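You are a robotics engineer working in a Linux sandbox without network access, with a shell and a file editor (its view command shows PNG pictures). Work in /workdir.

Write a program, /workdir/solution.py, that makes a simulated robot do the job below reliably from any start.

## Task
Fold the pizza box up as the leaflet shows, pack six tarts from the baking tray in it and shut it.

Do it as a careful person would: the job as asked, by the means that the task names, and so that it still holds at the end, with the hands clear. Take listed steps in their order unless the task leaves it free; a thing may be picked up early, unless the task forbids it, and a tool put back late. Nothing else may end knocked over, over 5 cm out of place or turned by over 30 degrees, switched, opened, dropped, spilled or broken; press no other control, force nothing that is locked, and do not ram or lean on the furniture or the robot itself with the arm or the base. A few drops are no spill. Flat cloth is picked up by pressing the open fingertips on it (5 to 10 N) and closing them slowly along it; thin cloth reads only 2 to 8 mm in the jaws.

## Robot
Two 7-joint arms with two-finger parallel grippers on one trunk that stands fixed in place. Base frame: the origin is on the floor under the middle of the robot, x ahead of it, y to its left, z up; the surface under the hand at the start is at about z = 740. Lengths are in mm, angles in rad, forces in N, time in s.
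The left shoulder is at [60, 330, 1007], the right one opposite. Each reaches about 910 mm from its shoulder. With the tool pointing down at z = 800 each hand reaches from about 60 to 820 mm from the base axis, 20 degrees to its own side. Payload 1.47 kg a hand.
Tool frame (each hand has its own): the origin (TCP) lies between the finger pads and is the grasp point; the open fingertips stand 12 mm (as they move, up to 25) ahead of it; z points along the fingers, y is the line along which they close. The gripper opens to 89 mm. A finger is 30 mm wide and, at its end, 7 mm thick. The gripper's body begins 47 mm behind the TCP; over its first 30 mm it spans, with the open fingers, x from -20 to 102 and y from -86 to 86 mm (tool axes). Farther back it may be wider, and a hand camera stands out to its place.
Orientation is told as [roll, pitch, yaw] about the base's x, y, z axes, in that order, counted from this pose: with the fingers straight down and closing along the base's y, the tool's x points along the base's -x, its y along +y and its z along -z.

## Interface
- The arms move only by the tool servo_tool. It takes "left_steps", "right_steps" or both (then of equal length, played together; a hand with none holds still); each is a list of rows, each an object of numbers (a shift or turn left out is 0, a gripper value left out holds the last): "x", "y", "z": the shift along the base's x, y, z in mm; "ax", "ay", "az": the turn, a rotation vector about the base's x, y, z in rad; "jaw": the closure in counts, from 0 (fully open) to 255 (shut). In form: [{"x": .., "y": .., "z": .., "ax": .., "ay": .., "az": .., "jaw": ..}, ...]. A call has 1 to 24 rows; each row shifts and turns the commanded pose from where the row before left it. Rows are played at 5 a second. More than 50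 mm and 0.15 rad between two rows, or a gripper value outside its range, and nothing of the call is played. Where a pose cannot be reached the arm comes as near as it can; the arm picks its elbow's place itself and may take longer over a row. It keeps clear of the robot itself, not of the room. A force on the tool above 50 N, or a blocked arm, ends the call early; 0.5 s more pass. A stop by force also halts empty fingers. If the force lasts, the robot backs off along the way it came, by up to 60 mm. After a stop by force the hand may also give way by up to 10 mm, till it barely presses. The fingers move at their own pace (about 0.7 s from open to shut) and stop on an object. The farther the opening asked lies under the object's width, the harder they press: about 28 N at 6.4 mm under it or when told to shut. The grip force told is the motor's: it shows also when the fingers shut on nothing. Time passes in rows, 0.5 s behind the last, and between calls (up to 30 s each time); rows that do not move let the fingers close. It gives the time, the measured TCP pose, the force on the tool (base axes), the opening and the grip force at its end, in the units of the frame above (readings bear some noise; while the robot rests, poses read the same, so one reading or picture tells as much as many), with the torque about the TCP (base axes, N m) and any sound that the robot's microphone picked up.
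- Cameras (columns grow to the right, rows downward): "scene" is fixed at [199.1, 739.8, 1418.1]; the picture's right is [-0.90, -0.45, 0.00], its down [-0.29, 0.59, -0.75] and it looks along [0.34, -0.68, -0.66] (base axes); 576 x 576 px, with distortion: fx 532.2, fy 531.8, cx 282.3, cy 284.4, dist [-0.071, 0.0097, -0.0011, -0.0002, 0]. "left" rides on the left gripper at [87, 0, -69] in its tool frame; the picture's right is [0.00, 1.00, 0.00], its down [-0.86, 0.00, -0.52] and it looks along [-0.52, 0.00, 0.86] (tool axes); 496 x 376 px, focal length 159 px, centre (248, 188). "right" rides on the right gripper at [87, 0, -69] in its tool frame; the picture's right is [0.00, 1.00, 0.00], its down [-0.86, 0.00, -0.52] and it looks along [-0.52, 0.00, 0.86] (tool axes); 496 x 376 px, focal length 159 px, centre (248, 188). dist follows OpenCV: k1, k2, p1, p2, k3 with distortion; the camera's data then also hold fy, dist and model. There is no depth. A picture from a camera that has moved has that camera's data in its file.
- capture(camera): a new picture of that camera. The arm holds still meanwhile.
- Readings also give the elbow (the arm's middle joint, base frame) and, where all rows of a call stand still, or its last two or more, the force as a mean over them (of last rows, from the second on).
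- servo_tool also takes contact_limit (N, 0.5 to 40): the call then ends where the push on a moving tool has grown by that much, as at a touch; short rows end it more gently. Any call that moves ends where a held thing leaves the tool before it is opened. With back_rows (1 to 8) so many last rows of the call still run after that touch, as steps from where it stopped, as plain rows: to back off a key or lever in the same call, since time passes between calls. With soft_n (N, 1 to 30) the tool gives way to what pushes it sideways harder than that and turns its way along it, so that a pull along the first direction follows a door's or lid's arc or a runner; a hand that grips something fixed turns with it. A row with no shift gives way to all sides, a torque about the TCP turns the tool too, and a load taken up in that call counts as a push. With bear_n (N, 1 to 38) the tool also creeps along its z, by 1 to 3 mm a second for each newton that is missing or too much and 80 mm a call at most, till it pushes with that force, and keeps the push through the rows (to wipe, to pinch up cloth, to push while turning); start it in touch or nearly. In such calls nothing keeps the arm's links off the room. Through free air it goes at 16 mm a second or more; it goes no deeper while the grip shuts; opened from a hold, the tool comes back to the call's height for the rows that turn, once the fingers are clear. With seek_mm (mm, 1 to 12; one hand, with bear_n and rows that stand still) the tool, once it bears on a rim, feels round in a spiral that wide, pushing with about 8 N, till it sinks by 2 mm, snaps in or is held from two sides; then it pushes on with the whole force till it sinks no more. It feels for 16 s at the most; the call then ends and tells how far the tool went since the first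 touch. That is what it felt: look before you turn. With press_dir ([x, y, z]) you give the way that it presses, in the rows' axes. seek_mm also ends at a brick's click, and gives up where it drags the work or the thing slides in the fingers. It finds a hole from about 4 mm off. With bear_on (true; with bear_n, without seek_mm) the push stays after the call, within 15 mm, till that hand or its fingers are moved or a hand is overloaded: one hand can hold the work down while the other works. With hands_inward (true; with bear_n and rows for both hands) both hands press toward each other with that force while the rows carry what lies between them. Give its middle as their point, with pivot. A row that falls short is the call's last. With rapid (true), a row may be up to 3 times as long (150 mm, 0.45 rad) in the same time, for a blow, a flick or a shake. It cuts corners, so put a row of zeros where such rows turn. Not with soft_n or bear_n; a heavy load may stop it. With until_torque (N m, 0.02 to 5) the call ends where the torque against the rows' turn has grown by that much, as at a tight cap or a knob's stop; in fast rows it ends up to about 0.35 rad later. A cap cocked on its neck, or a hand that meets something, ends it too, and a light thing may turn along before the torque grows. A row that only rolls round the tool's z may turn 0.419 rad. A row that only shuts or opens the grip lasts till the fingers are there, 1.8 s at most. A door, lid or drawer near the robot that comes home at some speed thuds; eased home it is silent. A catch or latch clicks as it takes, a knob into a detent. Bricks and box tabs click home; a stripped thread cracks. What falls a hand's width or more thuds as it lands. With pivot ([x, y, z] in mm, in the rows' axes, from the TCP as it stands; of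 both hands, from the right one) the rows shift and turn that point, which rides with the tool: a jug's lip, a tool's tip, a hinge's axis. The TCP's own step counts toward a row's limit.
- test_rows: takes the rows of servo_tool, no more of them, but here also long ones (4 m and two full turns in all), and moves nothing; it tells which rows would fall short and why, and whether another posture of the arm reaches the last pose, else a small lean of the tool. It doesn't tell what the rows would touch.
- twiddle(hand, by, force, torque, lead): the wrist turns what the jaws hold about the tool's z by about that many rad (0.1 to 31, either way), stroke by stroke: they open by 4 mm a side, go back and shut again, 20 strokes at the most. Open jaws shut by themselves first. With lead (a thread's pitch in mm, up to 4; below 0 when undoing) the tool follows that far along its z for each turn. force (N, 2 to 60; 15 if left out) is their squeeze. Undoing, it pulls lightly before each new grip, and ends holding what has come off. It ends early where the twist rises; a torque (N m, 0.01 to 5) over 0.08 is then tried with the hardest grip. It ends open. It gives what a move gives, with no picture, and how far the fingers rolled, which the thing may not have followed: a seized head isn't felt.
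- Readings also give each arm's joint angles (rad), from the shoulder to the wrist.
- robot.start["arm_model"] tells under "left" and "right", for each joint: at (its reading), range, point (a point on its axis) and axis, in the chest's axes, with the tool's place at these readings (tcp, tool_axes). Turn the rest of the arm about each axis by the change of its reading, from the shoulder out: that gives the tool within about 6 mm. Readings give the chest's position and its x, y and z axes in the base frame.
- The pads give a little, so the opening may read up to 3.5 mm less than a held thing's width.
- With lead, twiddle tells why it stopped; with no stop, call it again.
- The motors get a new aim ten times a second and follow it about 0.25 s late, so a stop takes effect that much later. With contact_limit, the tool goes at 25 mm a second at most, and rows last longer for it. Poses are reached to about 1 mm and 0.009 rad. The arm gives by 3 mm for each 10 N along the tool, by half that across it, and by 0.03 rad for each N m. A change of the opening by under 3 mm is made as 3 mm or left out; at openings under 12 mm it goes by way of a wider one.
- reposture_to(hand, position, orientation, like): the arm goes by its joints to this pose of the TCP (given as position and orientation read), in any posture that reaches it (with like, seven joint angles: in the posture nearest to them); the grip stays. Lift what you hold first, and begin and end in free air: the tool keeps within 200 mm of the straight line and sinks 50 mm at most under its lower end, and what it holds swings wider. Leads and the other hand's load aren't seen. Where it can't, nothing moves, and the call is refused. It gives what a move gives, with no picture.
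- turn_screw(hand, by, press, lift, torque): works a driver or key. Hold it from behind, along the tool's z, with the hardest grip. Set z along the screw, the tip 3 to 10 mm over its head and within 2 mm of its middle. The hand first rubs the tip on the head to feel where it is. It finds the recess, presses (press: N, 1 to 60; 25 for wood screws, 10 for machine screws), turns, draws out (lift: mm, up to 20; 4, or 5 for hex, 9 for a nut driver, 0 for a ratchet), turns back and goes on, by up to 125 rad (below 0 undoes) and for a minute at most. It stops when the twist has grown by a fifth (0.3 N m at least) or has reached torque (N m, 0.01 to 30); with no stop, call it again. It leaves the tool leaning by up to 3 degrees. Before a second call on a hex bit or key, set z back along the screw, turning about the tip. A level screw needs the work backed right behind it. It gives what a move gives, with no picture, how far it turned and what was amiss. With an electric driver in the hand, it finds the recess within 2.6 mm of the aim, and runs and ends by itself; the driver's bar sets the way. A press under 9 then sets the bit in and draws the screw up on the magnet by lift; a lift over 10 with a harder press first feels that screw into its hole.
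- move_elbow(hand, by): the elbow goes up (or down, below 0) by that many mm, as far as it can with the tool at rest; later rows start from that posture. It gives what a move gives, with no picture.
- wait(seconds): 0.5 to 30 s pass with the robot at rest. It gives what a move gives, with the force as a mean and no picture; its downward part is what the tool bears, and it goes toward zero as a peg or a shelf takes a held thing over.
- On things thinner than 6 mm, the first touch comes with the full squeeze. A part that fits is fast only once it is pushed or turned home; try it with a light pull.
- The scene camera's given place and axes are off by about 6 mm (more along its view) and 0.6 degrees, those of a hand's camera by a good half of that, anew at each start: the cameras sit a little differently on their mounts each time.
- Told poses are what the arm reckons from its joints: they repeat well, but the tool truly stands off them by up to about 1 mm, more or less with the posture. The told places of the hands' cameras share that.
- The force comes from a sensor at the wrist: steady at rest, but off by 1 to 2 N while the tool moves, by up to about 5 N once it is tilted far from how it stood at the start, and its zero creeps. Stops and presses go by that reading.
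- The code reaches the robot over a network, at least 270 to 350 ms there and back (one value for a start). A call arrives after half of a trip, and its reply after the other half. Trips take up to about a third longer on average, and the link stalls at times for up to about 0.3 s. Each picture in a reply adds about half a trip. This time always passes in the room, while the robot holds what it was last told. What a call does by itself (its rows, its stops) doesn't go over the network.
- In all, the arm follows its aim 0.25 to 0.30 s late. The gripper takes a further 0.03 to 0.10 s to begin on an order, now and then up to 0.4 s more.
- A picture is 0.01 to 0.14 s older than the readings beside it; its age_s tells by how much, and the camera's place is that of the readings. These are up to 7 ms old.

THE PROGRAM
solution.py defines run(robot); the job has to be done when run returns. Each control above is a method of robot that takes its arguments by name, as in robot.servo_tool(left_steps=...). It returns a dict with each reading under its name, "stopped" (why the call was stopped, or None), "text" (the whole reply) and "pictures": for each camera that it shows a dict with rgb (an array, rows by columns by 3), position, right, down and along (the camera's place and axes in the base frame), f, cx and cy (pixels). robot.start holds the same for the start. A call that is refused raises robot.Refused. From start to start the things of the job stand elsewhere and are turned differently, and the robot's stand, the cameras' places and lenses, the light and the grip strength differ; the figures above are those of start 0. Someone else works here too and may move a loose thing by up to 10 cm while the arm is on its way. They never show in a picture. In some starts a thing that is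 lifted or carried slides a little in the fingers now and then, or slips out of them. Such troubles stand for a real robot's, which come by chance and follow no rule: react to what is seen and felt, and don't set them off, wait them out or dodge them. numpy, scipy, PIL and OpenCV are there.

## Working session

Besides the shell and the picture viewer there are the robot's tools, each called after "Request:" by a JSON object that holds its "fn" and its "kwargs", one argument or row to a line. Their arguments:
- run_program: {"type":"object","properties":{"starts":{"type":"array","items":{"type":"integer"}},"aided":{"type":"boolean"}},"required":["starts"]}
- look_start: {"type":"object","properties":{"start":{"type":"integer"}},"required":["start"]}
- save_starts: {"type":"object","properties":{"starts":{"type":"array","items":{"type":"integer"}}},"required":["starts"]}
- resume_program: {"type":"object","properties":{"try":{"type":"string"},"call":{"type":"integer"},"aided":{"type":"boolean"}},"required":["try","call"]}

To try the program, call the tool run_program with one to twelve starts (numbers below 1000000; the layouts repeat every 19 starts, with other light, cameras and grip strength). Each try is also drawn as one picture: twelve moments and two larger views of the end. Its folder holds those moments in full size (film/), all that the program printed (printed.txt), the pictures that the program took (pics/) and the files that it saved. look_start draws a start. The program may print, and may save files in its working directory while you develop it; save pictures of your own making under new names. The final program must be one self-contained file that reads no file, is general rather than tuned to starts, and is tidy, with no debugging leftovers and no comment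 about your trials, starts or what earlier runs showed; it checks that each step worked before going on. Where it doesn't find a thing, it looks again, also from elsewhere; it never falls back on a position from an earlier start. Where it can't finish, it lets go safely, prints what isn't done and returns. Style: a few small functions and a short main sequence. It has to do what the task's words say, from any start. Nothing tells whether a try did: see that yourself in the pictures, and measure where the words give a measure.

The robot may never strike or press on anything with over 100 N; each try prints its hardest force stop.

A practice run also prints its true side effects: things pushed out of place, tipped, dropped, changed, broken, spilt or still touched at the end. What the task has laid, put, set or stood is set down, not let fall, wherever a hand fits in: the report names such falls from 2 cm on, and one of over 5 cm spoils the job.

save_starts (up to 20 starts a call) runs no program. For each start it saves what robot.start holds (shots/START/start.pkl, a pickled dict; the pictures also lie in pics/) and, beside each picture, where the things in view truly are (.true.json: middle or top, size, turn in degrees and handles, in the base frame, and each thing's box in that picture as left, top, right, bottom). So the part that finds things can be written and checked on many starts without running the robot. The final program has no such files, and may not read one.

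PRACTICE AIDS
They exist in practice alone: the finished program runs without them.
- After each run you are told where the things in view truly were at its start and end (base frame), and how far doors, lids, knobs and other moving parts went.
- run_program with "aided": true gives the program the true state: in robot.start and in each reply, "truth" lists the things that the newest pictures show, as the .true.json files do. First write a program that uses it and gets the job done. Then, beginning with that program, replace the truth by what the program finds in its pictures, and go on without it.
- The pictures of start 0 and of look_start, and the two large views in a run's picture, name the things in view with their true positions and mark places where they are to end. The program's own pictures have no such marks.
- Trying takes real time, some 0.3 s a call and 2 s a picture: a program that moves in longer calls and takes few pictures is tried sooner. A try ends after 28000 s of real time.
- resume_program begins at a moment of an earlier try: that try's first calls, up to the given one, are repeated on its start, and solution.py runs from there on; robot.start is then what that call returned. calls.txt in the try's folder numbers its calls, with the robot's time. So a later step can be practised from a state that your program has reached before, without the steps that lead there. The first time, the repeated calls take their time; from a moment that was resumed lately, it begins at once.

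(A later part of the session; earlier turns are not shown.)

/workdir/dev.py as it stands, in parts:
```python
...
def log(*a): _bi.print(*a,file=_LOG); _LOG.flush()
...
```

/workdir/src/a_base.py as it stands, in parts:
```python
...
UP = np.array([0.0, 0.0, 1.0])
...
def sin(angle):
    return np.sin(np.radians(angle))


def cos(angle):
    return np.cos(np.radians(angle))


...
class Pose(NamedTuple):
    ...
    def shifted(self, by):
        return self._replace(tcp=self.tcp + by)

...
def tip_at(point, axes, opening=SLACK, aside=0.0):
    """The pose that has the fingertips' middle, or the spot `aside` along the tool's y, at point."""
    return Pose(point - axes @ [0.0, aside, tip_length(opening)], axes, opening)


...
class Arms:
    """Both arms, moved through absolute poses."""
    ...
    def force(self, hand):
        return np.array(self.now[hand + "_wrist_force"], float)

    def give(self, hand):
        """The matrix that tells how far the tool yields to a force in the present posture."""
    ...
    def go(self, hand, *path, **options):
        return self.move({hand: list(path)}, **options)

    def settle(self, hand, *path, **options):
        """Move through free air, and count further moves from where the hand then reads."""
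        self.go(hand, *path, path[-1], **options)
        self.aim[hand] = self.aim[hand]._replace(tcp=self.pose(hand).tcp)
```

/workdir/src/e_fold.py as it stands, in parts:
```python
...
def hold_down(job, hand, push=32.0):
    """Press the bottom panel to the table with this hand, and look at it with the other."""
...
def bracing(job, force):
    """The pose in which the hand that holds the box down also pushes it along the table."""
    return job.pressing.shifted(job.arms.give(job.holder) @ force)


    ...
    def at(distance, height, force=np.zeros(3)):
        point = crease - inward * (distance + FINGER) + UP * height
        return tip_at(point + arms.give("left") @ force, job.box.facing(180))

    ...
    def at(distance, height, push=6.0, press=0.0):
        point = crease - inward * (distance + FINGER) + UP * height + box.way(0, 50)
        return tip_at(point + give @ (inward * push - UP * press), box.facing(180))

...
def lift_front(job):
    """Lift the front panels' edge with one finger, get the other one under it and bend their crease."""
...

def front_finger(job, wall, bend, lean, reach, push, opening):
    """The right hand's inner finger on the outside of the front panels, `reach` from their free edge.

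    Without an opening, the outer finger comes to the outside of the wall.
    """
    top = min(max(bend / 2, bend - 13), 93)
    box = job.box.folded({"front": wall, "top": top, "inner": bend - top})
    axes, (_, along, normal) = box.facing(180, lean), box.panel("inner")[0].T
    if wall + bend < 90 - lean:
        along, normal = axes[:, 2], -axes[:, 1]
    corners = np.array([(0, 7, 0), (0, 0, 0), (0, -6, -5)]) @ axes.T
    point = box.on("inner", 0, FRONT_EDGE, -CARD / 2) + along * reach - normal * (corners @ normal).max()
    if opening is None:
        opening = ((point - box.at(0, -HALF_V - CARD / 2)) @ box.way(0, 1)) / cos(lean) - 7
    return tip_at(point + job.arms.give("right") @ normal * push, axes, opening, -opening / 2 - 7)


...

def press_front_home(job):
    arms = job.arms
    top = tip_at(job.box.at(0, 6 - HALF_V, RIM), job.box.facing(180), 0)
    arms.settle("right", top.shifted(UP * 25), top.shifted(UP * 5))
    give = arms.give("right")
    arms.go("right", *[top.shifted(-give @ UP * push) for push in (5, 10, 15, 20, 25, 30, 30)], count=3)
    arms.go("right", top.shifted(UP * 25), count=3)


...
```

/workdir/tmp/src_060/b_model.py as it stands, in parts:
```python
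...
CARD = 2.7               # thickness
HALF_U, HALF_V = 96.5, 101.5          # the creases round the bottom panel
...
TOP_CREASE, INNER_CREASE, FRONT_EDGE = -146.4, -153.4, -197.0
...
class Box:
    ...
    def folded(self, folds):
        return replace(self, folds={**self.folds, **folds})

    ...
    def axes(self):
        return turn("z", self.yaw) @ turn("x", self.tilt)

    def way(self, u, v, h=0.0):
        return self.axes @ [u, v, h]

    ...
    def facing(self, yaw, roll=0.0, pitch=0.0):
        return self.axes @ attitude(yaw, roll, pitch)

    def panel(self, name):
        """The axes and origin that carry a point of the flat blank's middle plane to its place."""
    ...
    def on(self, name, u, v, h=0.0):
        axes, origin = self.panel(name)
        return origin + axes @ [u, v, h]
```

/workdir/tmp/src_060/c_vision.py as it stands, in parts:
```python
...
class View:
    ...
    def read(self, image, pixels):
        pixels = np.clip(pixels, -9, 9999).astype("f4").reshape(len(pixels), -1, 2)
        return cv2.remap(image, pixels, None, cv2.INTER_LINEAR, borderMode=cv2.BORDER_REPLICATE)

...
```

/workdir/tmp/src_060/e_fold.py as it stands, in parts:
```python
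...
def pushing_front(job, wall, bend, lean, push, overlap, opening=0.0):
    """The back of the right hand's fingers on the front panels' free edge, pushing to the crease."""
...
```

View /workdir/tmp/a.png

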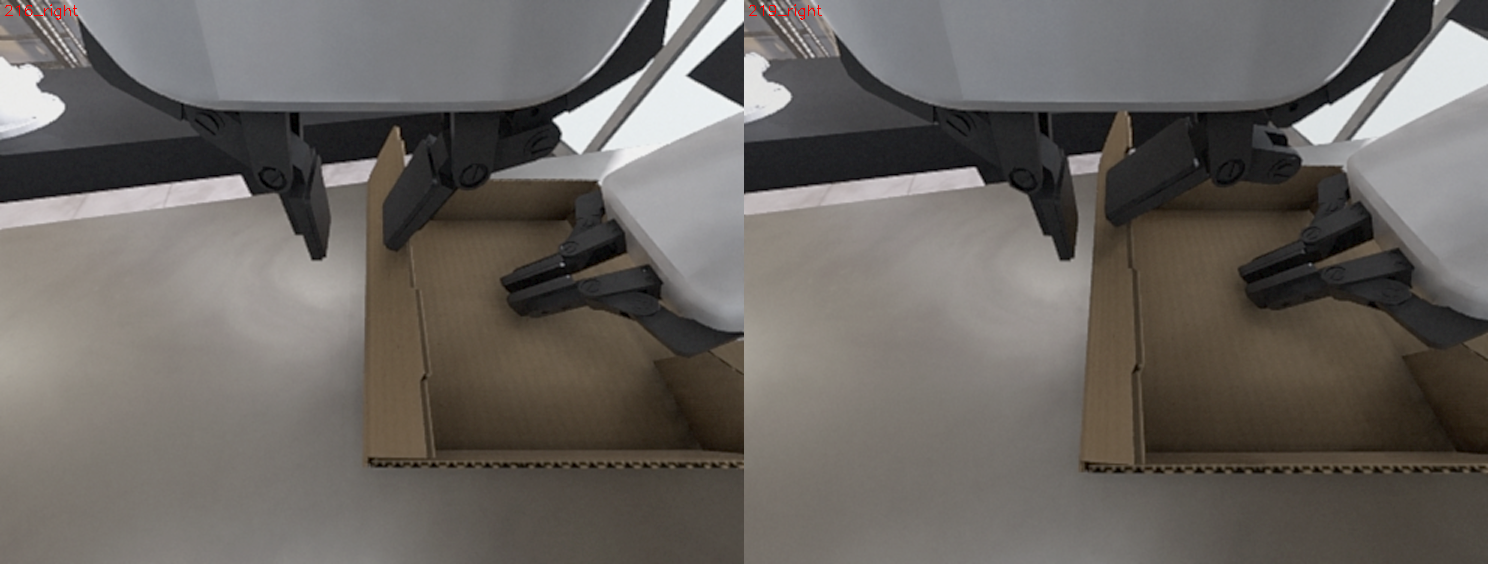

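```bash
cd /workdir; python3 - <<'E'
E='src/e_fold.py'
s=open(E).read()
a=s.index('def front_finger'); b=s.index('def press_front_home')
s=s[:a]+'''def pushing_front(job, wall, bend, lean, reach, push, opening=0.0):
    """The right hand's inner finger on the outside of the front panels, `reach` from their free edge."""
    top = max(bend / 2, bend - 13)
    box = job.box.folded({"front": wall, "top": top, "inner": bend - top})
    axes, (_, along, normal) = box.facing(180, lean), box.panel("inner")[0].T
    if wall + bend < 90 - lean:
        along, normal = axes[:, 2], -axes[:, 1]
    point = box.on("inner", 0, FRONT_EDGE, -CARD / 2) + along * reach
    return tip_at(point + job.arms.give("right") @ normal * push, axes, opening, -opening / 2 - 7)


def raise_front(job):
    """Push the lifted front panels upright and bend them at the wall's top. True if they were felt.

    The jaws are shut for this, as a single finger folds up when its back is pushed.
    """
    arms = job.arms
    start = pushing_front(job, 18, 0, 0, 18, 0).shifted(job.box.way(0, -10))
    arms.settle("right", start.shifted(UP * 40), start)
    free = arms.force("right")
    arms.go("right", *[pushing_front(job, *stage) for stage in (
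        (20, 2, 10, 18, 0), (28, 8, 20, 18, 2), (38, 10, 20, 17, 2), (50, 10, 15, 15, 2), (62, 10, 5, 14, 2),
        (75, 12, 0, 12, 2), (88, 14, 0, 10, 2), (90, 28, 0, 9, 6), (90, 42, 0, 8, 7), (90, 56, 0, 7, 7),
        (90, 70, 0, 6, 7), (90, 82, 0, 5, 7), (90, 92, -3, 5, 6))], count=2)
    return np.linalg.norm(arms.force("right") - free) > 1.5


def roll_front_over(job):
    """With a finger on either side of the wall, turn the inner wall down and pinch it to the wall."""
    arms, box = job.arms, job.box

    def inner_finger(depth, height, opening, press=0.0):
        point = box.at(0, depth - HALF_V, height) - arms.give("right") @ UP * press
        return tip_at(point, box.facing(180), opening, -opening / 2)

    arms.go("right", *[pushing_front(job, 90, 92, -3, 5, 5, opening) for opening in range(13, 56, 6)])
    for bend, reach, opening in ((100, 31, 55), (108, 32, 52), (116, 34, 48), (125, 36, 42),
                                 (135, 38, 38), (145, 40, 33), (153, 42, 29)):
        arms.go("right", inner_finger(6.5 + reach * sin(bend) - CARD / 2 * cos(bend),
                                      45.5 + reach * cos(bend) + CARD / 2 * sin(bend), opening, 6), count=2)
    arms.go("right", inner_finger(27, 4, 29, 2), count=2)
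    for opening in (23, 17, 11, 0):
        arms.go("right", inner_finger(opening / 2 + max(opening, 9.7) / 2 - CARD / 2, 4, opening), count=3)
    arms.go("right", inner_finger(18, 6, 29), count=3)
    arms.go("right", inner_finger(18, 80, 29), count=4)


'''+s[b:]
open(E,'w').write(s)
E
cat > tmp/x1.py <<'E'
_move=Arms.move
def slow(self,paths,**k):
    n=len(next(iter(paths.values()),[]))
    if n<10: return _move(self,paths,**k)
    for i in range(n): r=_move(self,{h:[p[i]] for h,p in paths.items()},**k)
    return r
def exp(job):
    hold_down(job,'left'); job.arms.go("left", bracing(job, job.box.way(0, -5))); 
    lift_front(job); Arms.move=slow; log('GO')
    raise_front(job); job.arms.go("left", job.pressing); roll_front_over(job); Arms.move=_move; press_front_home(job)
STEPS=STEPS[:3]+(('x',exp),)
E
./mk "RESUME=('067_start7',3)" "$(cat tmp/x1.py)"
```

```text
(no output)
```

Request:
{"fn": "resume_program", "kwargs": {
  "try": "067_start7",
  "call": 164,
  "aided": true
}}

```text
start 7: the program ran to its end; ended at 440 s after 43 calls; force stops 0; side effects: pizza box is still touched; picture: runs/072_start7/film.png
truly, at the start (base frame, mm): pizza box middle [576.0, 196.0, 741.0], turned -3.0 degrees; tart middle [712.0, -80.0, 754.0], turned -157.0 degrees; pizza box inside top [576.0, 198.0, 743.0], turned -3.0 degrees; tart middle [628.0, -79.0, 754.0], turned 89.0 degrees; tart middle [796.0, -81.0, 754.0], turned -43.0 degrees; tart middle [711.0, -163.0, 754.0], turned -100.0 degrees; tart middle [795.0, -164.0, 754.0], turned 14.0 degrees; tart middle [627.0, -162.0, 754.0], turned 146.0 degrees; pizza box left side middle [457.0, 203.0, 741.0], turned to 0.0 degrees (shut 90.0, open 0.0); pizza box left front ear middle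 [449.0, 77.0, 741.0], turned to -0.0 degrees (shut 90.0, open 0.0); pizza box left back ear middle [465.0, 327.0, 741.0], turned to 0.0 degrees (shut 90.0, open 0.0); rinse arm middle [705.0, -310.0, 762.0], turned 0.0 degrees; pizza box inner wall middle [565.0, 21.0, 741.0], turned to 0.0 degrees (shut 90.0, open 0.0); baking tray middle [711.0, -121.0, 744.0], turned 89.0 degrees; wash nozzle middle [595.0, -465.0, 764.0], turned -90.0 degrees; pizza box front wall middle [568.0, 72.0, 741.0], turned to -0.0 degrees (shut 90.0, open 0.0)
truly, at the end (base frame, mm): pizza box middle [481.0, 215.0, 741.0], turned -12.0 degrees; tart middle [712.0, -80.0, 754.0], turned -157.0 degrees; pizza box inside top [481.0, 217.0, 743.0], turned -12.0 degrees; tart middle [628.0, -79.0, 754.0], turned 89.0 degrees; tart middle [796.0, -81.0, 754.0], turned -43.0 degrees; tart middle [711.0, -163.0, 754.0], turned -100.0 degrees; tart middle [795.0, -164.0, 754.0], turned 14.0 degrees; tart middle [627.0, -162.0, 754.0], turned 146.0 degrees; pizza box wall top middle [461.0, 119.0, 786.0], turned to 93.8 degrees (shut 90.0, open 0.0); pizza box inner wall middle [461.0, 122.0, 764.0], turned to 85.2 degrees (shut 90.0, open 0.0); pizza box front wall middle [460.0, 115.0, 764.0], turned to 89.4 degrees (shut 90.0, open 0.0); pizza box left side middle [387.0, 235.0, 764.0], turned to 90.0 degrees (shut 90.0, open 0.0); pizza box left front ear middle [394.0, 133.0, 764.0], turned to 89.6 degrees (shut 90.0, open 0.0); pizza box right front ear middle [527.0, 105.0, 764.0], turned to 89.6 degrees (shut 90.0, open 0.0); pizza box left back ear middle [432.0, 327.0, 764.0], turned to 88.0 degrees (shut 90.0, open 0.0); pizza box back wall middle [507.0, 337.0, 741.0], turned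 to 0.2 degrees (shut 90.0, open 0.0)
truly, parts that move: pizza box left side turns from 90 (shut) to 0 (open) degrees: 0 at the start, 0 to 90 on the way, 90 at the end; pizza box left front ear turns from 90 (shut) to 0 (open) degrees: -0 at the start, -0 to 95.1 on the way, 89.6 at the end; pizza box left back ear turns from 90 (shut) to 0 (open) degrees: 0 at the start, 0 to 88.1 on the way, 88 at the end; pizza box inner wall turns from 90 (shut) to 0 (open) degrees: 0 at the start, 0 to 109.4 on the way, 85.2 at the end; pizza box front wall turns from 90 (shut) to 0 (open) degrees: -0 at the start, -0 to 90.7 on the way, 89.4 at the end; pizza box right side turns from 90 (shut) to 0 (open) degrees: 89.2 at the start, 89.1 to 90.1 on the way, 90.1 at the end; pizza box back wall turns from 90 (shut) to 0 (open) degrees: 0.2 at the start, 0.2 to 0.3 on the way, 0.2 at the end; pizza box right back ear turns from 90 (shut) to 0 (open) degrees: 88.3 at the start, 88.2 to 88.3 on the way, 88.2 at the end
```

```bash
cd /workdir; W=110 ./lg | sed -n '/GO/,$p'
```

```text
GO
174  R 438,11,775 F0,0,0 w0.0    FW=27
175  R 439,20,779 F0,0,0 w0.0    
176  R 442,28,795 F0,-1,0 w0.0    FW=36
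177  R 443,39,810 F0,-1,-1 w0.0    FW=45 IW=3 WT=3
178  R 446,53,826 F0,-1,-1 w0.0    FW=55 WT=5
179  R 450,71,838 F0,-1,0 w0.0    FW=66 IW=5
180  R 455,94,847 F-1,-1,0 w0.0    FW=80
181  R 459,114,850 F0,-2,0 w0.0    FW=91 IW=7 WT=8
182  R 462,127,849 F0,-4,2 w0.0    IW=12 WT=15
183  R 463,136,844 F0,-4,2 w0.0    WT=27
184  R 465,142,837 F1,-4,3 w0.0    LF=92 WT=40
185  R 466,149,827 F0,-3,3 w0.0    RF=91 WT=56
186  R 467,152,819 F0,-2,4 w0.0    LF=95 WT=68
187  R 467,154,812 F0,-1,4 w0.0    IW=10 LS=88 WT=80
188  L 484,241,770 F1,0,36 w8.3    
189  R 462,128,808 F1,2,3 w55.0    FW=82 LF=89 RF=89 WT=92
190  R 462,126,803 F1,3,6 w55.7    IW=14 LS=90
191  R 462,127,799 F0,1,7 w51.8 g1.0    IW=23 WT=90
192  R 462,130,794 F0,1,6 w48.6 g1.3    FW=84 IW=35 WT=86
193  R 462,130,786 F1,1,3 w41.9 g0.4    FW=88 WT=96
194  R 462,130,781 F0,1,4 w38.4    IW=39
195  R 462,130,775 F0,0,1 w34.6 STOP row 2 (right): held thing left tool; comman   IW=47
196  L 484,240,770 F0,-1,37 w8.0 R 462,129,774 F1,2,3 w34.6    IW=50
197  R 461,127,770 F1,1,3 w28.2    IW=57
198  R 461,127,768 F0,0,3 w28.5    
199  R 461,126,768 F-2,1,1 w25.9    IW=62
200  R 461,124,768 F-0,4,-1 w21.8    IW=80 WT=84
201  R 460,121,768 F-1,3,-1 w15.7    IW=99 WT=73
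202  R 460,118,769 F-4,-2,3 w9.3    FW=90 IW=109 WT=71
203  R 461,119,770 F0,0,0 w28.5    IW=102 WT=77
204  R 460,118,844 F0,0,0 w28.5    
205  R 461,121,816 F0,0,0 w0.0    IW=100
206  R 461,121,811 F2,0,29 w0.0  click, click  IW=85 WT=94
207  R 461,123,837 F0,0,0 w0.0    
=== DONE 207 {'LS': 90, 'LB': 88, 'RS': 89, 'RB': 88, 'LF': 89, 'RF': 89, 'box': '481,215,741,y-12,t0', 'IW': 
```

```bash
cd /workdir && wc -l src/*.py dev.py && cat mk && cat dev.py && cat src/a_base.py
```

```text
  196 src/a_base.py
  104 src/b_model.py
  225 src/c_vision.py
  120 src/d_job.py
  297 src/e_fold.py
  369 src/f_lid.py
   69 dev.py
 1380 total
#!/bin/bash
# mk [python lines appended]
cd /workdir; cat src/*.py dev.py > solution.py; for l in "$@"; do echo "$l" >> solution.py; done; python3 -c "import ast;ast.parse(open('solution.py').read())"

# ======================================================================= development harness
import pickle as _pk, glob as _glob, builtins as _bi, traceback as _tb, time as _time
np.set_printoptions(precision=1,suppress=True,linewidth=200)
_LOG=open('log.txt','w')
def log(*a): _bi.print(*a,file=_LOG); _LOG.flush()
def print(*a): log('PRINT',*a); _bi.print(*[str(x)[:100] for x in a])
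_SHORT={'left side':'LS','right side':'RS','left front ear':'LF','right front ear':'RF','left back ear':'LB','right back ear':'RB','front wall':'FW','wall top':'WT','inner wall':'IW','back wall':'BW','lid':'LID','left lid wing':'LW','right lid wing':'RW','lid flap':'FL','':'box'}
def tru(r): return {_SHORT.get(t['name'][10:],t['name'][10:]):t for t in r.get('truth',[]) if 'pizza' in t['name']}
class Rec:
    def __init__(s,robot,n=0): s.robot=robot; s.start=robot.start; s.n=n; s.Refused=robot.Refused; s.seen={}; s.truth=robot.start; s.pics=0
    def angs(s,r):
        T=tru(r); o=''
        new={k:round(t['now']) for k,t in T.items() if 'now' in t}
        for t in r.get('truth',[]):
            if t['name']=='tart':
                c=np.array(t['centre']); K=s.__dict__.setdefault('tarts',[])
                if not any(np.linalg.norm(c-k)<3 and abs(t['tilt']-tl)<8 for k,tl in K): K.append((c,t['tilt'])); o+=' T(%d,%d,%d%s)'%(*c,' t%d'%t['tilt'] if t['tilt']>4 else '')
        if 'box' in T: new['box']='%d,%d,%d,y%d,t%d'%(*T['box']['centre'],T['box']['yaw'],T['box']['tilt'])
        o+=' '+' '.join('%s=%s'%(k,v) for k,v in sorted(new.items()) if (v!=s.seen.get(k,0) if k=='box' else abs(v-s.seen.get(k,0))>=2))
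        for k,v in new.items():
            if k=='box' or abs(v-s.seen.get(k,0))>=2: s.seen[k]=v
        return o
    def __getattr__(s,name):
        def f(**kw):
            r=getattr(s.robot,name)(**kw); s.n+=1
            if 'truth' in r: s.truth=r
            o='%d %s'%(s.n,name.replace('servo_tool','').replace('capture','cap '+kw.get('camera','')))
            for h in HANDS:
                if h+'_steps' in kw and name=='servo_tool':
                    o+=' %s %d,%d,%d F%s w%.1f'%(h[0].upper(),*r[h+'_position'],','.join('%.0f'%(x+0) if abs(x)>=.5 else '0' for x in r[h+'_wrist_force']),r[h+'_width'])
                    if 40<r[h+'_width']<54: o+=' g%.1f'%r[h+'_gripper_force']
                    if SHOWQ: o+=' q '+' '.join('%.1f'%q for q in r[h+'_joint angles'])
            if name=='capture': _pk.dump((r['pictures'][kw['camera']],r.get('truth')),open('cap%03d.pkl'%s.n,'wb')) if KEEP else 0
            log(o,(r.get('stopped') or '').replace('stopped in ','STOP ').replace(' hand','').replace('the ','')[:48],r.get('heard') or '',s.angs(r))
            return r
        return f
SHOWQ=False; KEEP=True
RESUME=None; STOP=None
def _state(job): return dict(cameras={h:(c.mount,c.card) for h,c in job.cameras.items()},box=job.box and (job.box.x,job.box.y,job.box.yaw,job.box.tilt,job.box.folds),aim={h:tuple(p) for h,p in job.arms.aim.items()},now={k:v for k,v in job.arms.now.items() if k!='pictures'},model=job.arms.model,rest={k:(tuple(v) if isinstance(v,Pose) else v) for k,v in job.__dict__.items() if k not in('robot','arms','cameras','box')})
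def _bs(b): return '%.1f,%.1f,y%.1f '%(b.x,b.y,b.yaw)
_measure=Job.measure
def _m(job,hand,*cr,**kw):
    _pk.dump((_state(job),hand,cr),open('meas%03d.pkl'%job.robot.n,'wb'))
    b=_measure(job,hand,*cr,**kw); T=tru(job.robot.truth); e=''
    if 'box' in T: e='err %.1f %.1f %.1f'%(b.x-T['box']['centre'][0],b.y-T['box']['centre'][1],b.yaw-T['box']['yaw'])
    log('   MEAS',hand,_bs(b),e,' '.join('%s=%.0f'%(c,b.fold(c)) for c in cr),'q%.2f'%_Q[-1]); return b
Job.measure=_m
_fit=fit; _Q=[0]
def fit(*a,**k):
    r=_fit(*a,**k); _Q.append(r[1])
    if k.get('cameras'): log('   CAL',_bs(r[0]),'q%.2f'%r[1],[c.mount for c in k['cameras']])
    return r
def run(robot):
    first=0
    if RESUME:
        st=_pk.load(open(_glob.glob('/workdir/runs/%s/step%d.pkl'%RESUME)[0],'rb')); first=RESUME[1]
        rec=Rec(robot,st['n']); job=Job.__new__(Job); job.robot=rec; job.__dict__.update({k:(Pose(*v) if isinstance(v,tuple) else v) for k,v in st['rest'].items()})
        job.arms=Arms.__new__(Arms); job.arms.__dict__.update(robot=rec,now=st['now'],model=st['model'],aim={h:Pose(*p) for h,p in st['aim'].items()},heard='')
        job.cameras={h:Camera(*c) for h,c in st['cameras'].items()}; job.box=Box(*st['box'])
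    else: rec=Rec(robot); job=Job(rec)
    try:
        for i,(what,step) in list(enumerate(STEPS))[first:STOP]:
            _pk.dump(dict(_state(job),n=rec.n),open('step%d.pkl'%i,'wb')); log('=== STEP',i,what,'call',rec.n)
            if not persist(job,step): raise Trouble('gave up')
        _pk.dump(dict(_state(job),n=rec.n),open("step%d.pkl"%(i+1),"wb")); log("=== DONE",rec.n,rec.seen)
    except Exception as e:
        log('=== FAIL',''.join(_tb.format_exc().splitlines(True)[-7:])); 
        for c in ('left','right','scene'): rec.capture(camera=c)
"""Fold a pizza box from its flat blank, pack six tarts in it and shut it.

Lengths are in mm, angles in degrees and forces in N. The box frame has its origin on the table
under the middle of the bottom panel: u runs across the box, v from the front wall to the lid.
"""
import re
from contextlib import suppress
from dataclasses import dataclass, field, replace
from typing import NamedTuple

import cv2
import numpy as np
from scipy.spatial.transform import Rotation

HANDS = ("left", "right")
SHOULDER = {"left": np.array([60.0, 330.0]), "right": np.array([60.0, -330.0])}
TABLE = 740.0
UP = np.array([0.0, 0.0, 1.0])
OPEN = 88.7              # the widest opening of the jaws
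SLACK = 8.7              # a narrow opening at which empty jaws never squeeze
FINGER = 15.0            # half a finger's width


class Trouble(Exception):
    """A step cannot be finished."""


# ---------------------------------------------------------------------------------- geometry

def sin(angle):
    return np.sin(np.radians(angle))


def cos(angle):
    return np.cos(np.radians(angle))


def turn(axis, angle):
    return Rotation.from_euler(axis, angle, degrees=True).as_matrix()


def attitude(yaw, roll=0.0, pitch=0.0):
    """Tool axes: fingers down, turned by yaw, then tipped towards +y (roll) and -x (pitch)."""
    return turn("y", pitch) @ turn("x", roll) @ turn("z", yaw) @ np.diag([-1.0, 1.0, -1.0])


def tip_length(opening):
    """How far the fingertips stand ahead of the TCP."""
    return np.sqrt(55.0 ** 2 - (opening / 2 - 9) ** 2) - 30.1


class Pose(NamedTuple):
    tcp: np.ndarray
    axes: np.ndarray
    opening: float

    def shifted(self, by):
        return self._replace(tcp=self.tcp + by)

    def opened(self, opening):
        return self._replace(opening=opening)

    @property
    def tip(self):
        return self.tcp + self.axes[:, 2] * tip_length(self.opening)


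def tip_at(point, axes, opening=SLACK, aside=0.0):
    """The pose that has the fingertips' middle, or the spot `aside` along the tool's y, at point."""
    return Pose(point - axes @ [0.0, aside, tip_length(opening)], axes, opening)


def twist_between(start, end):
    return Rotation.from_matrix(end.axes @ start.axes.T).as_rotvec()


def rows_needed(start, end, step):
    return int(np.ceil(max(np.linalg.norm(end.tcp - start.tcp) / step,
                           np.linalg.norm(twist_between(start, end)) / 0.12, 1)))


def between(start, end, count):
    """The poses of so many rows from start to end."""
    twist = twist_between(start, end)
    return [Pose(start.tcp + (end.tcp - start.tcp) * share,
                 Rotation.from_rotvec(twist * share).as_matrix() @ start.axes, end.opening)
            for share in np.arange(1, count + 1) / count]


# -------------------------------------------------------------------------------------- arms

class Arms:
    """Both arms, moved through absolute poses."""

    JOINT_GIVE = np.array([1.7, 1.15, 1.2, 1.45, 0.9, 0.4, 0.0]) * 1e-6   # rad for each N mm

    def __init__(self, robot):
        self.robot, self.now, self.model = robot, robot.start, robot.start["arm_model"]
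        self.aim = {hand: self.pose(hand) for hand in HANDS}
        self.heard = ""

    def pose(self, hand):
        axes = Rotation.from_euler("xyz", self.now[hand + "_orientation"]).as_matrix()
        return Pose(np.array(self.now[hand + "_position"], float), axes @ attitude(0),
                    self.width(hand))

    def width(self, hand):
        return float(self.now[hand + "_width"])

    def squeeze(self, hand):
        return float(self.now[hand + "_gripper_force"])

    def force(self, hand):
        return np.array(self.now[hand + "_wrist_force"], float)

    def give(self, hand):
        """The matrix that tells how far the tool yields to a force in the present posture."""
        model = self.model[hand]
        axes, shift, joints = np.eye(3), np.zeros(3), []
        for axis, point, zero, angle in zip(np.array(model["axis"]), np.array(model["point"]),
                                            model["at"], self.now[hand + "_joint angles"]):
            joints.append((axes @ axis, axes @ point + shift))
            bend = Rotation.from_rotvec(axis * (angle - zero)).as_matrix()
            axes, shift = axes @ bend, shift + axes @ (point - bend @ point)
        tcp = axes @ np.array(model["tcp"]) + shift
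        levers = np.array([np.cross(axis, tcp - point) for axis, point in joints])
        return levers.T @ (self.JOINT_GIVE[:, None] * levers) + 0.18 * np.eye(3)

    def wait(self, seconds):
        self.note(self.robot.wait(seconds=seconds))

    def note(self, reply):
        self.now = reply
        self.heard += reply.get("heard") or ""

    def rows(self, hand, poses):
        rows, last = [], self.aim[hand]
        for pose in poses:
            row = dict(zip(("x", "y", "z", "ax", "ay", "az"),
                           np.r_[pose.tcp - last.tcp, twist_between(last, pose)].tolist()))
            if pose.opening != last.opening:
                row["jaw"] = int(np.clip(round(255 * (1 - pose.opening / OPEN)), 0, 255))
            rows.append(row)
            last = pose
        return rows

    def plan(self, paths, step, count):
        """Cut paths of equally many poses into rows, so that the hands pass their poses together."""
        plan = {hand: [self.aim[hand]] for hand in paths}
        for goals in zip(*paths.values()):
            rows = max(count, *(rows_needed(plan[hand][-1], goal, step) for hand, goal in zip(paths, goals)))
            for hand, goal in zip(paths, goals):
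                plan[hand] += between(plan[hand][-1], goal, rows)
        return {hand: poses[1:] for hand, poses in plan.items()}

    def move(self, paths, step=40.0, count=1, touch=None):
        """Move the hands along their lists of poses, in `count` rows or more to each pose.

        With `touch` the move ends where the push has grown by so much; it then returns False.
        """
        plan = self.plan(paths, step, count)
        while any(plan.values()):
            steps = {hand + "_steps": self.rows(hand, poses[:24]) for hand, poses in plan.items()}
            self.note(self.robot.servo_tool(**steps, **({"contact_limit": touch} if touch else {})))
            stop = self.now["stopped"]
            if not stop:
                self.aim.update({hand: poses[:24][-1] for hand, poses in plan.items()})
                plan = {hand: poses[24:] for hand, poses in plan.items()}
                continue
            done = int((re.findall(r"row (\d+)", stop) or [1])[0]) - 1
            rest = {hand: poses[done:] or poses[-1:] for hand, poses in plan.items()}
            size = len(next(iter(rest.values())))
            rest = {hand: rest.get(hand, [self.aim[hand]] * size) for hand in HANDS}
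            self.aim = {hand: self.pose(hand) for hand in HANDS}
            if "held thing left" in stop:
                plan = self.plan(rest, 40.0, 1)
            elif touch:
                self.move({hand: poses[:1] for hand, poses in rest.items() if hand not in paths})
                return False
            else:
                raise Trouble("a move was stopped: " + stop)
        for hand in paths:
            loaded = np.linalg.norm(self.force(hand)) > 6
            if np.linalg.norm(self.pose(hand).tcp - self.aim[hand].tcp) > (45 if loaded else 8):
                self.aim[hand] = self.pose(hand).opened(self.aim[hand].opening)
                raise Trouble("the %s hand does not reach its place" % hand)
        return True

    def go(self, hand, *path, **options):
        return self.move({hand: list(path)}, **options)

    def settle(self, hand, *path, **options):
        """Move through free air, and count further moves from where the hand then reads."""
        self.go(hand, *path, path[-1], **options)
        self.aim[hand] = self.aim[hand]._replace(tcp=self.pose(hand).tcp)
```

```bash
cd /workdir && cat src/b_model.py src/d_job.py
```

```text
# ----------------------------------------------------------------------------------- the box

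CARD = 2.7               # thickness
HALF_U, HALF_V = 96.5, 101.5          # the creases round the bottom panel
SIDE_EDGE, EAR_CREASE = 142.0, 98.5
TOP_CREASE, INNER_CREASE, FRONT_EDGE = -146.4, -153.4, -197.0
LID_CREASE, WING_CREASE, FLAP_CREASE, FLAP_EDGE = 146.9, 91.4, 340.0, 378.0
RIM = 47.8               # height of the finished front wall
TART, TART_TOP = 52.0, 23.0           # a tart's width, and its rim's height over the table
NEAR, FAR = -1, 1        # the signs of u
FRONT, BACK = -1, 1      # the signs of v


class Panel(NamedTuple):
    parent: object
    crease: tuple        # a point of the crease, on the flat blank
    axis: tuple          # the panel folds up about this direction
    outline: list


def strip(start, end, half, half_at_end=None):
    far = half_at_end or half
    return [(-half, start), (half, start), (far, end), (-far, end)]


def blank_panels():
    panels = {
        "bottom": Panel(None, (0, 0), (1, 0), strip(-HALF_V, HALF_V, HALF_U)),
        "front": Panel("bottom", (0, -HALF_V), (-1, 0), strip(-HALF_V, TOP_CREASE, 97.5)),
        "top": Panel("front", (0, TOP_CREASE), (-1, 0), strip(TOP_CREASE, INNER_CREASE, 94.5)),
        "inner": Panel("top", (0, INNER_CREASE), (-1, 0), strip(INNER_CREASE, FRONT_EDGE, 94, 91.5)),
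        "back": Panel("bottom", (0, HALF_V), (1, 0), strip(HALF_V, LID_CREASE, 97)),
        "lid": Panel("back", (0, LID_CREASE), (1, 0), strip(LID_CREASE, FLAP_CREASE, 92.5)),
        "flap": Panel("lid", (0, FLAP_CREASE), (1, 0), strip(FLAP_CREASE, FLAP_EDGE, 88, 76))}
    side = [(HALF_U, -EAR_CREASE), (SIDE_EDGE, -EAR_CREASE), (SIDE_EDGE, EAR_CREASE),
            (HALF_U, EAR_CREASE)]
    wing = [(91.4, 153.5), (98.5, 154), (106.4, 159), (115.4, 169), (122.4, 180), (129.6, 193.5),
            (129.6, 320.5), (91.4, 334)]
    tab = [(37, FRONT_EDGE), (38.5, -200), (69.5, -200), (71, FRONT_EDGE)]
    for su in (NEAR, FAR):
        for name, parent, crease, outline in (("side", "bottom", HALF_U, side),
                                              ("wing", "lid", WING_CREASE, wing),
                                              ("tab", "inner", 0, tab)):
            panels[name, su] = Panel(parent, (su * crease, 0), (0, -su),
                                     [(su * u, v) for u, v in outline])
        for sv, end in ((FRONT, 157.2), (BACK, 151.8)):
            ear = [(100, EAR_CREASE), (140.4, EAR_CREASE), (140.4, end - 19), (130.5, end), (100, end)]
            panels["ear", su, sv] = Panel(("side", su), (0, sv * EAR_CREASE), (sv, 0),
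                                          [(su * u, sv * v) for u, v in ear])
    return panels


PANELS = blank_panels()


@dataclass(frozen=True)
class Box:
    """Where the box is, how far it is tipped over its front edge, and its creases' angles."""
    x: float
    y: float
    yaw: float
    tilt: float = 0.0
    folds: dict = field(default_factory=dict)

    def folded(self, folds):
        return replace(self, folds={**self.folds, **folds})

    def fold(self, name):
        return self.folds.get(name, 0.0)

    def loose(self, others=()):
        """The creases that have been bent and are not locked, and these others."""
        locked = ("front", "top", "inner", "side") if self.fold("inner") > 80 else ()
        return [name for name in PANELS if name in others or name in self.folds
                and name not in locked and name[0] not in locked]

    @property
    def axes(self):
        return turn("z", self.yaw) @ turn("x", self.tilt)

    def way(self, u, v, h=0.0):
        return self.axes @ [u, v, h]

    def at(self, u, v, h=0.0):
        edge = HALF_V + CARD / 2
        return [self.x, self.y, TABLE] + turn("z", self.yaw) @ [0, -edge, 0] + self.way(u, v + edge, h)

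    def facing(self, yaw, roll=0.0, pitch=0.0):
        return self.axes @ attitude(yaw, roll, pitch)

    def panel(self, name):
        """The axes and origin that carry a point of the flat blank's middle plane to its place."""
        parent, crease, axis, _ = PANELS[name]
        if parent is None:
            return self.axes, self.at(0, 0, CARD / 2)
        axes, origin = self.panel(parent)
        bend = Rotation.from_rotvec(np.radians(self.fold(name)) * np.r_[axis, 0]).as_matrix()
        return axes @ bend, origin + axes @ (np.eye(3) - bend) @ np.r_[crease, 0]

    def on(self, name, u, v, h=0.0):
        axes, origin = self.panel(name)
        return origin + axes @ [u, v, h]


# ----------------------------------------------------------------------------------- looking

class Job:
    """The robot, its cameras and what is known of the box and the tray."""

    def __init__(self, robot):
        self.robot, self.arms = robot, Arms(robot)
        self.cameras = {hand: new_camera(robot.start["pictures"][hand]) for hand in HANDS}
        self.box = None
        self.tray = []           # where the tarts were first seen
        self.packed = []         # the slots of the box that have been filled
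        self.holder = None       # the hand that holds the box
        self.pressing = None     # its pose, while it presses the box straight down
        self.source = None       # the pose at which the last tart was taken

    def view(self, hand, pose=None):
        if pose is not None:
            self.arms.go(hand, pose, pose)
        return View(self.robot.capture(camera=hand)["pictures"][hand], self.cameras[hand])

    def lookouts(self, hand):
        """Poses from which this hand sees the box, the best first."""
        box = self.box
        high = 270 if box.fold("back") > 15 else 150
        v = 130 if hand == "left" else -110
        return [Pose(box.at(u, v + dv, high + dh), box.facing(180), SLACK)
                for u, dv, dh in ((-40, 0, 0), (0, -20, 70), (-70, 30, 120))]

    def measure(self, hand, *creases):
        """Look at the box and bring it up to date; these creases may be far from where they were."""
        for pose in self.lookouts(hand):
            view = self.view(hand, pose)
            for moved in (False, True):
                box, share = fit([view], search(view, self.box) if moved else self.box)
                for name in creases:
                    box = likeliest_fold(view, box, name)
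                box, share = fit([view], box, box.loose(creases), reaches=(8, 6, 3, 3))
                if share > 0.45:
                    self.box = box
                    return box
        raise Trouble("the box is not to be seen")


def other(hand):
    return HANDS[hand == "left"]


def attempts(what, count=3):
    """Count tries at a step; the caller leaves the loop once the step has worked."""
    yield from range(count)
    raise Trouble(what)


def find_blank(job):
    camera, guess = job.cameras["left"], Box(540, 220, 0)
    for x, y in ((None, None), (450, 250), (550, 100), (500, 400)):
        view = job.view("left", x and Pose(np.array([x, y, TABLE + 300]), attitude(90), OPEN))
        box, share = fit([view], search(view, guess, 240, 72), cameras=[camera])
        if share > 0.6:
            job.box = box
            return
        camera.mount = np.zeros(6)
    raise Trouble("the blank is not to be seen")


def near(point, others, distance):
    return any(np.linalg.norm(point[:2] - other[:2]) < distance for other in others)


def survey(job, wanted):
    """Look over the table until two views agree on so many tarts that are not packed yet."""
    packed = [job.box.at(*slot) for slot in job.packed]
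    middle = np.mean(job.tray, axis=0)[:2] if job.tray else np.array([620.0, -120.0])
    sightings, tarts = [], []
    for dx, dy, height in ((-60, -30, 230), (-50, 50, 230), (-110, 140, 290), (-20, -90, 260),
                           (-150, -40, 290), (-60, 0, 330), (-160, 220, 300)):
        station = np.array([min(middle[0] + dx, 630), middle[1] + dy, TABLE + height])
        view = job.view("right", Pose(station, attitude(180), SLACK))
        seen = [tart for tart in find_tarts(view, middle, 330) if not near(tart, packed, 20)]
        tarts += [tart for tart in seen if near(tart, sightings, 15) and not near(tart, tarts, 35)]
        sightings += seen
        if len(tarts) >= wanted:
            break
        if seen and not job.tray:
            middle = np.median(sightings, axis=0)[:2]
    return tarts


def find_tray(job):
    job.arms.go("right", job.arms.aim["right"]._replace(axes=attitude(-90), opening=SLACK))
    tarts = survey(job, 6)
    if len(tarts) < 6:
        raise Trouble("six tarts are not to be seen")
    job.tray = sorted(tarts, key=lambda tart: np.linalg.norm(tart - np.median(tarts, axis=0)))[:6]


def tray_edge(job):
    """The y of the tray's edge on the box's side."""
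    return max(tart[1] for tart in job.tray) + 45


def calibrate(job):
    """Learn how the cameras sit on the hands, from views of the flat blank."""
    arms = job.arms
    for _ in attempts("the cameras' views of the blank do not agree"):
        box = job.box
        views = []
        for yaw, u in ((180, 0), (135, -20), (90, 0)):
            arms.move({"left": [Pose(box.at(u, 150, 130), box.facing(yaw), SLACK)] * 2,
                       "right": [Pose(box.at(u, -130, 130), box.facing(-yaw), SLACK)] * 2})
            views += [job.view(hand) for hand in HANDS]
        box, _ = fit(views[:1], search(views[0], box))
        job.box, share = fit(views, box, cameras=list(job.cameras.values()), reaches=(16, 12, 8, 6, 3, 3))
        if share > 0.6:
            break
    for view in views[:2]:
        bottom = np.array([job.box.at(u, v) for u in (-50, 0, 50) for v in (-50, -25, 0, 25, 50)])
        view.camera.card += float(np.median(view.read(view.warmth, view.project(bottom))))
```

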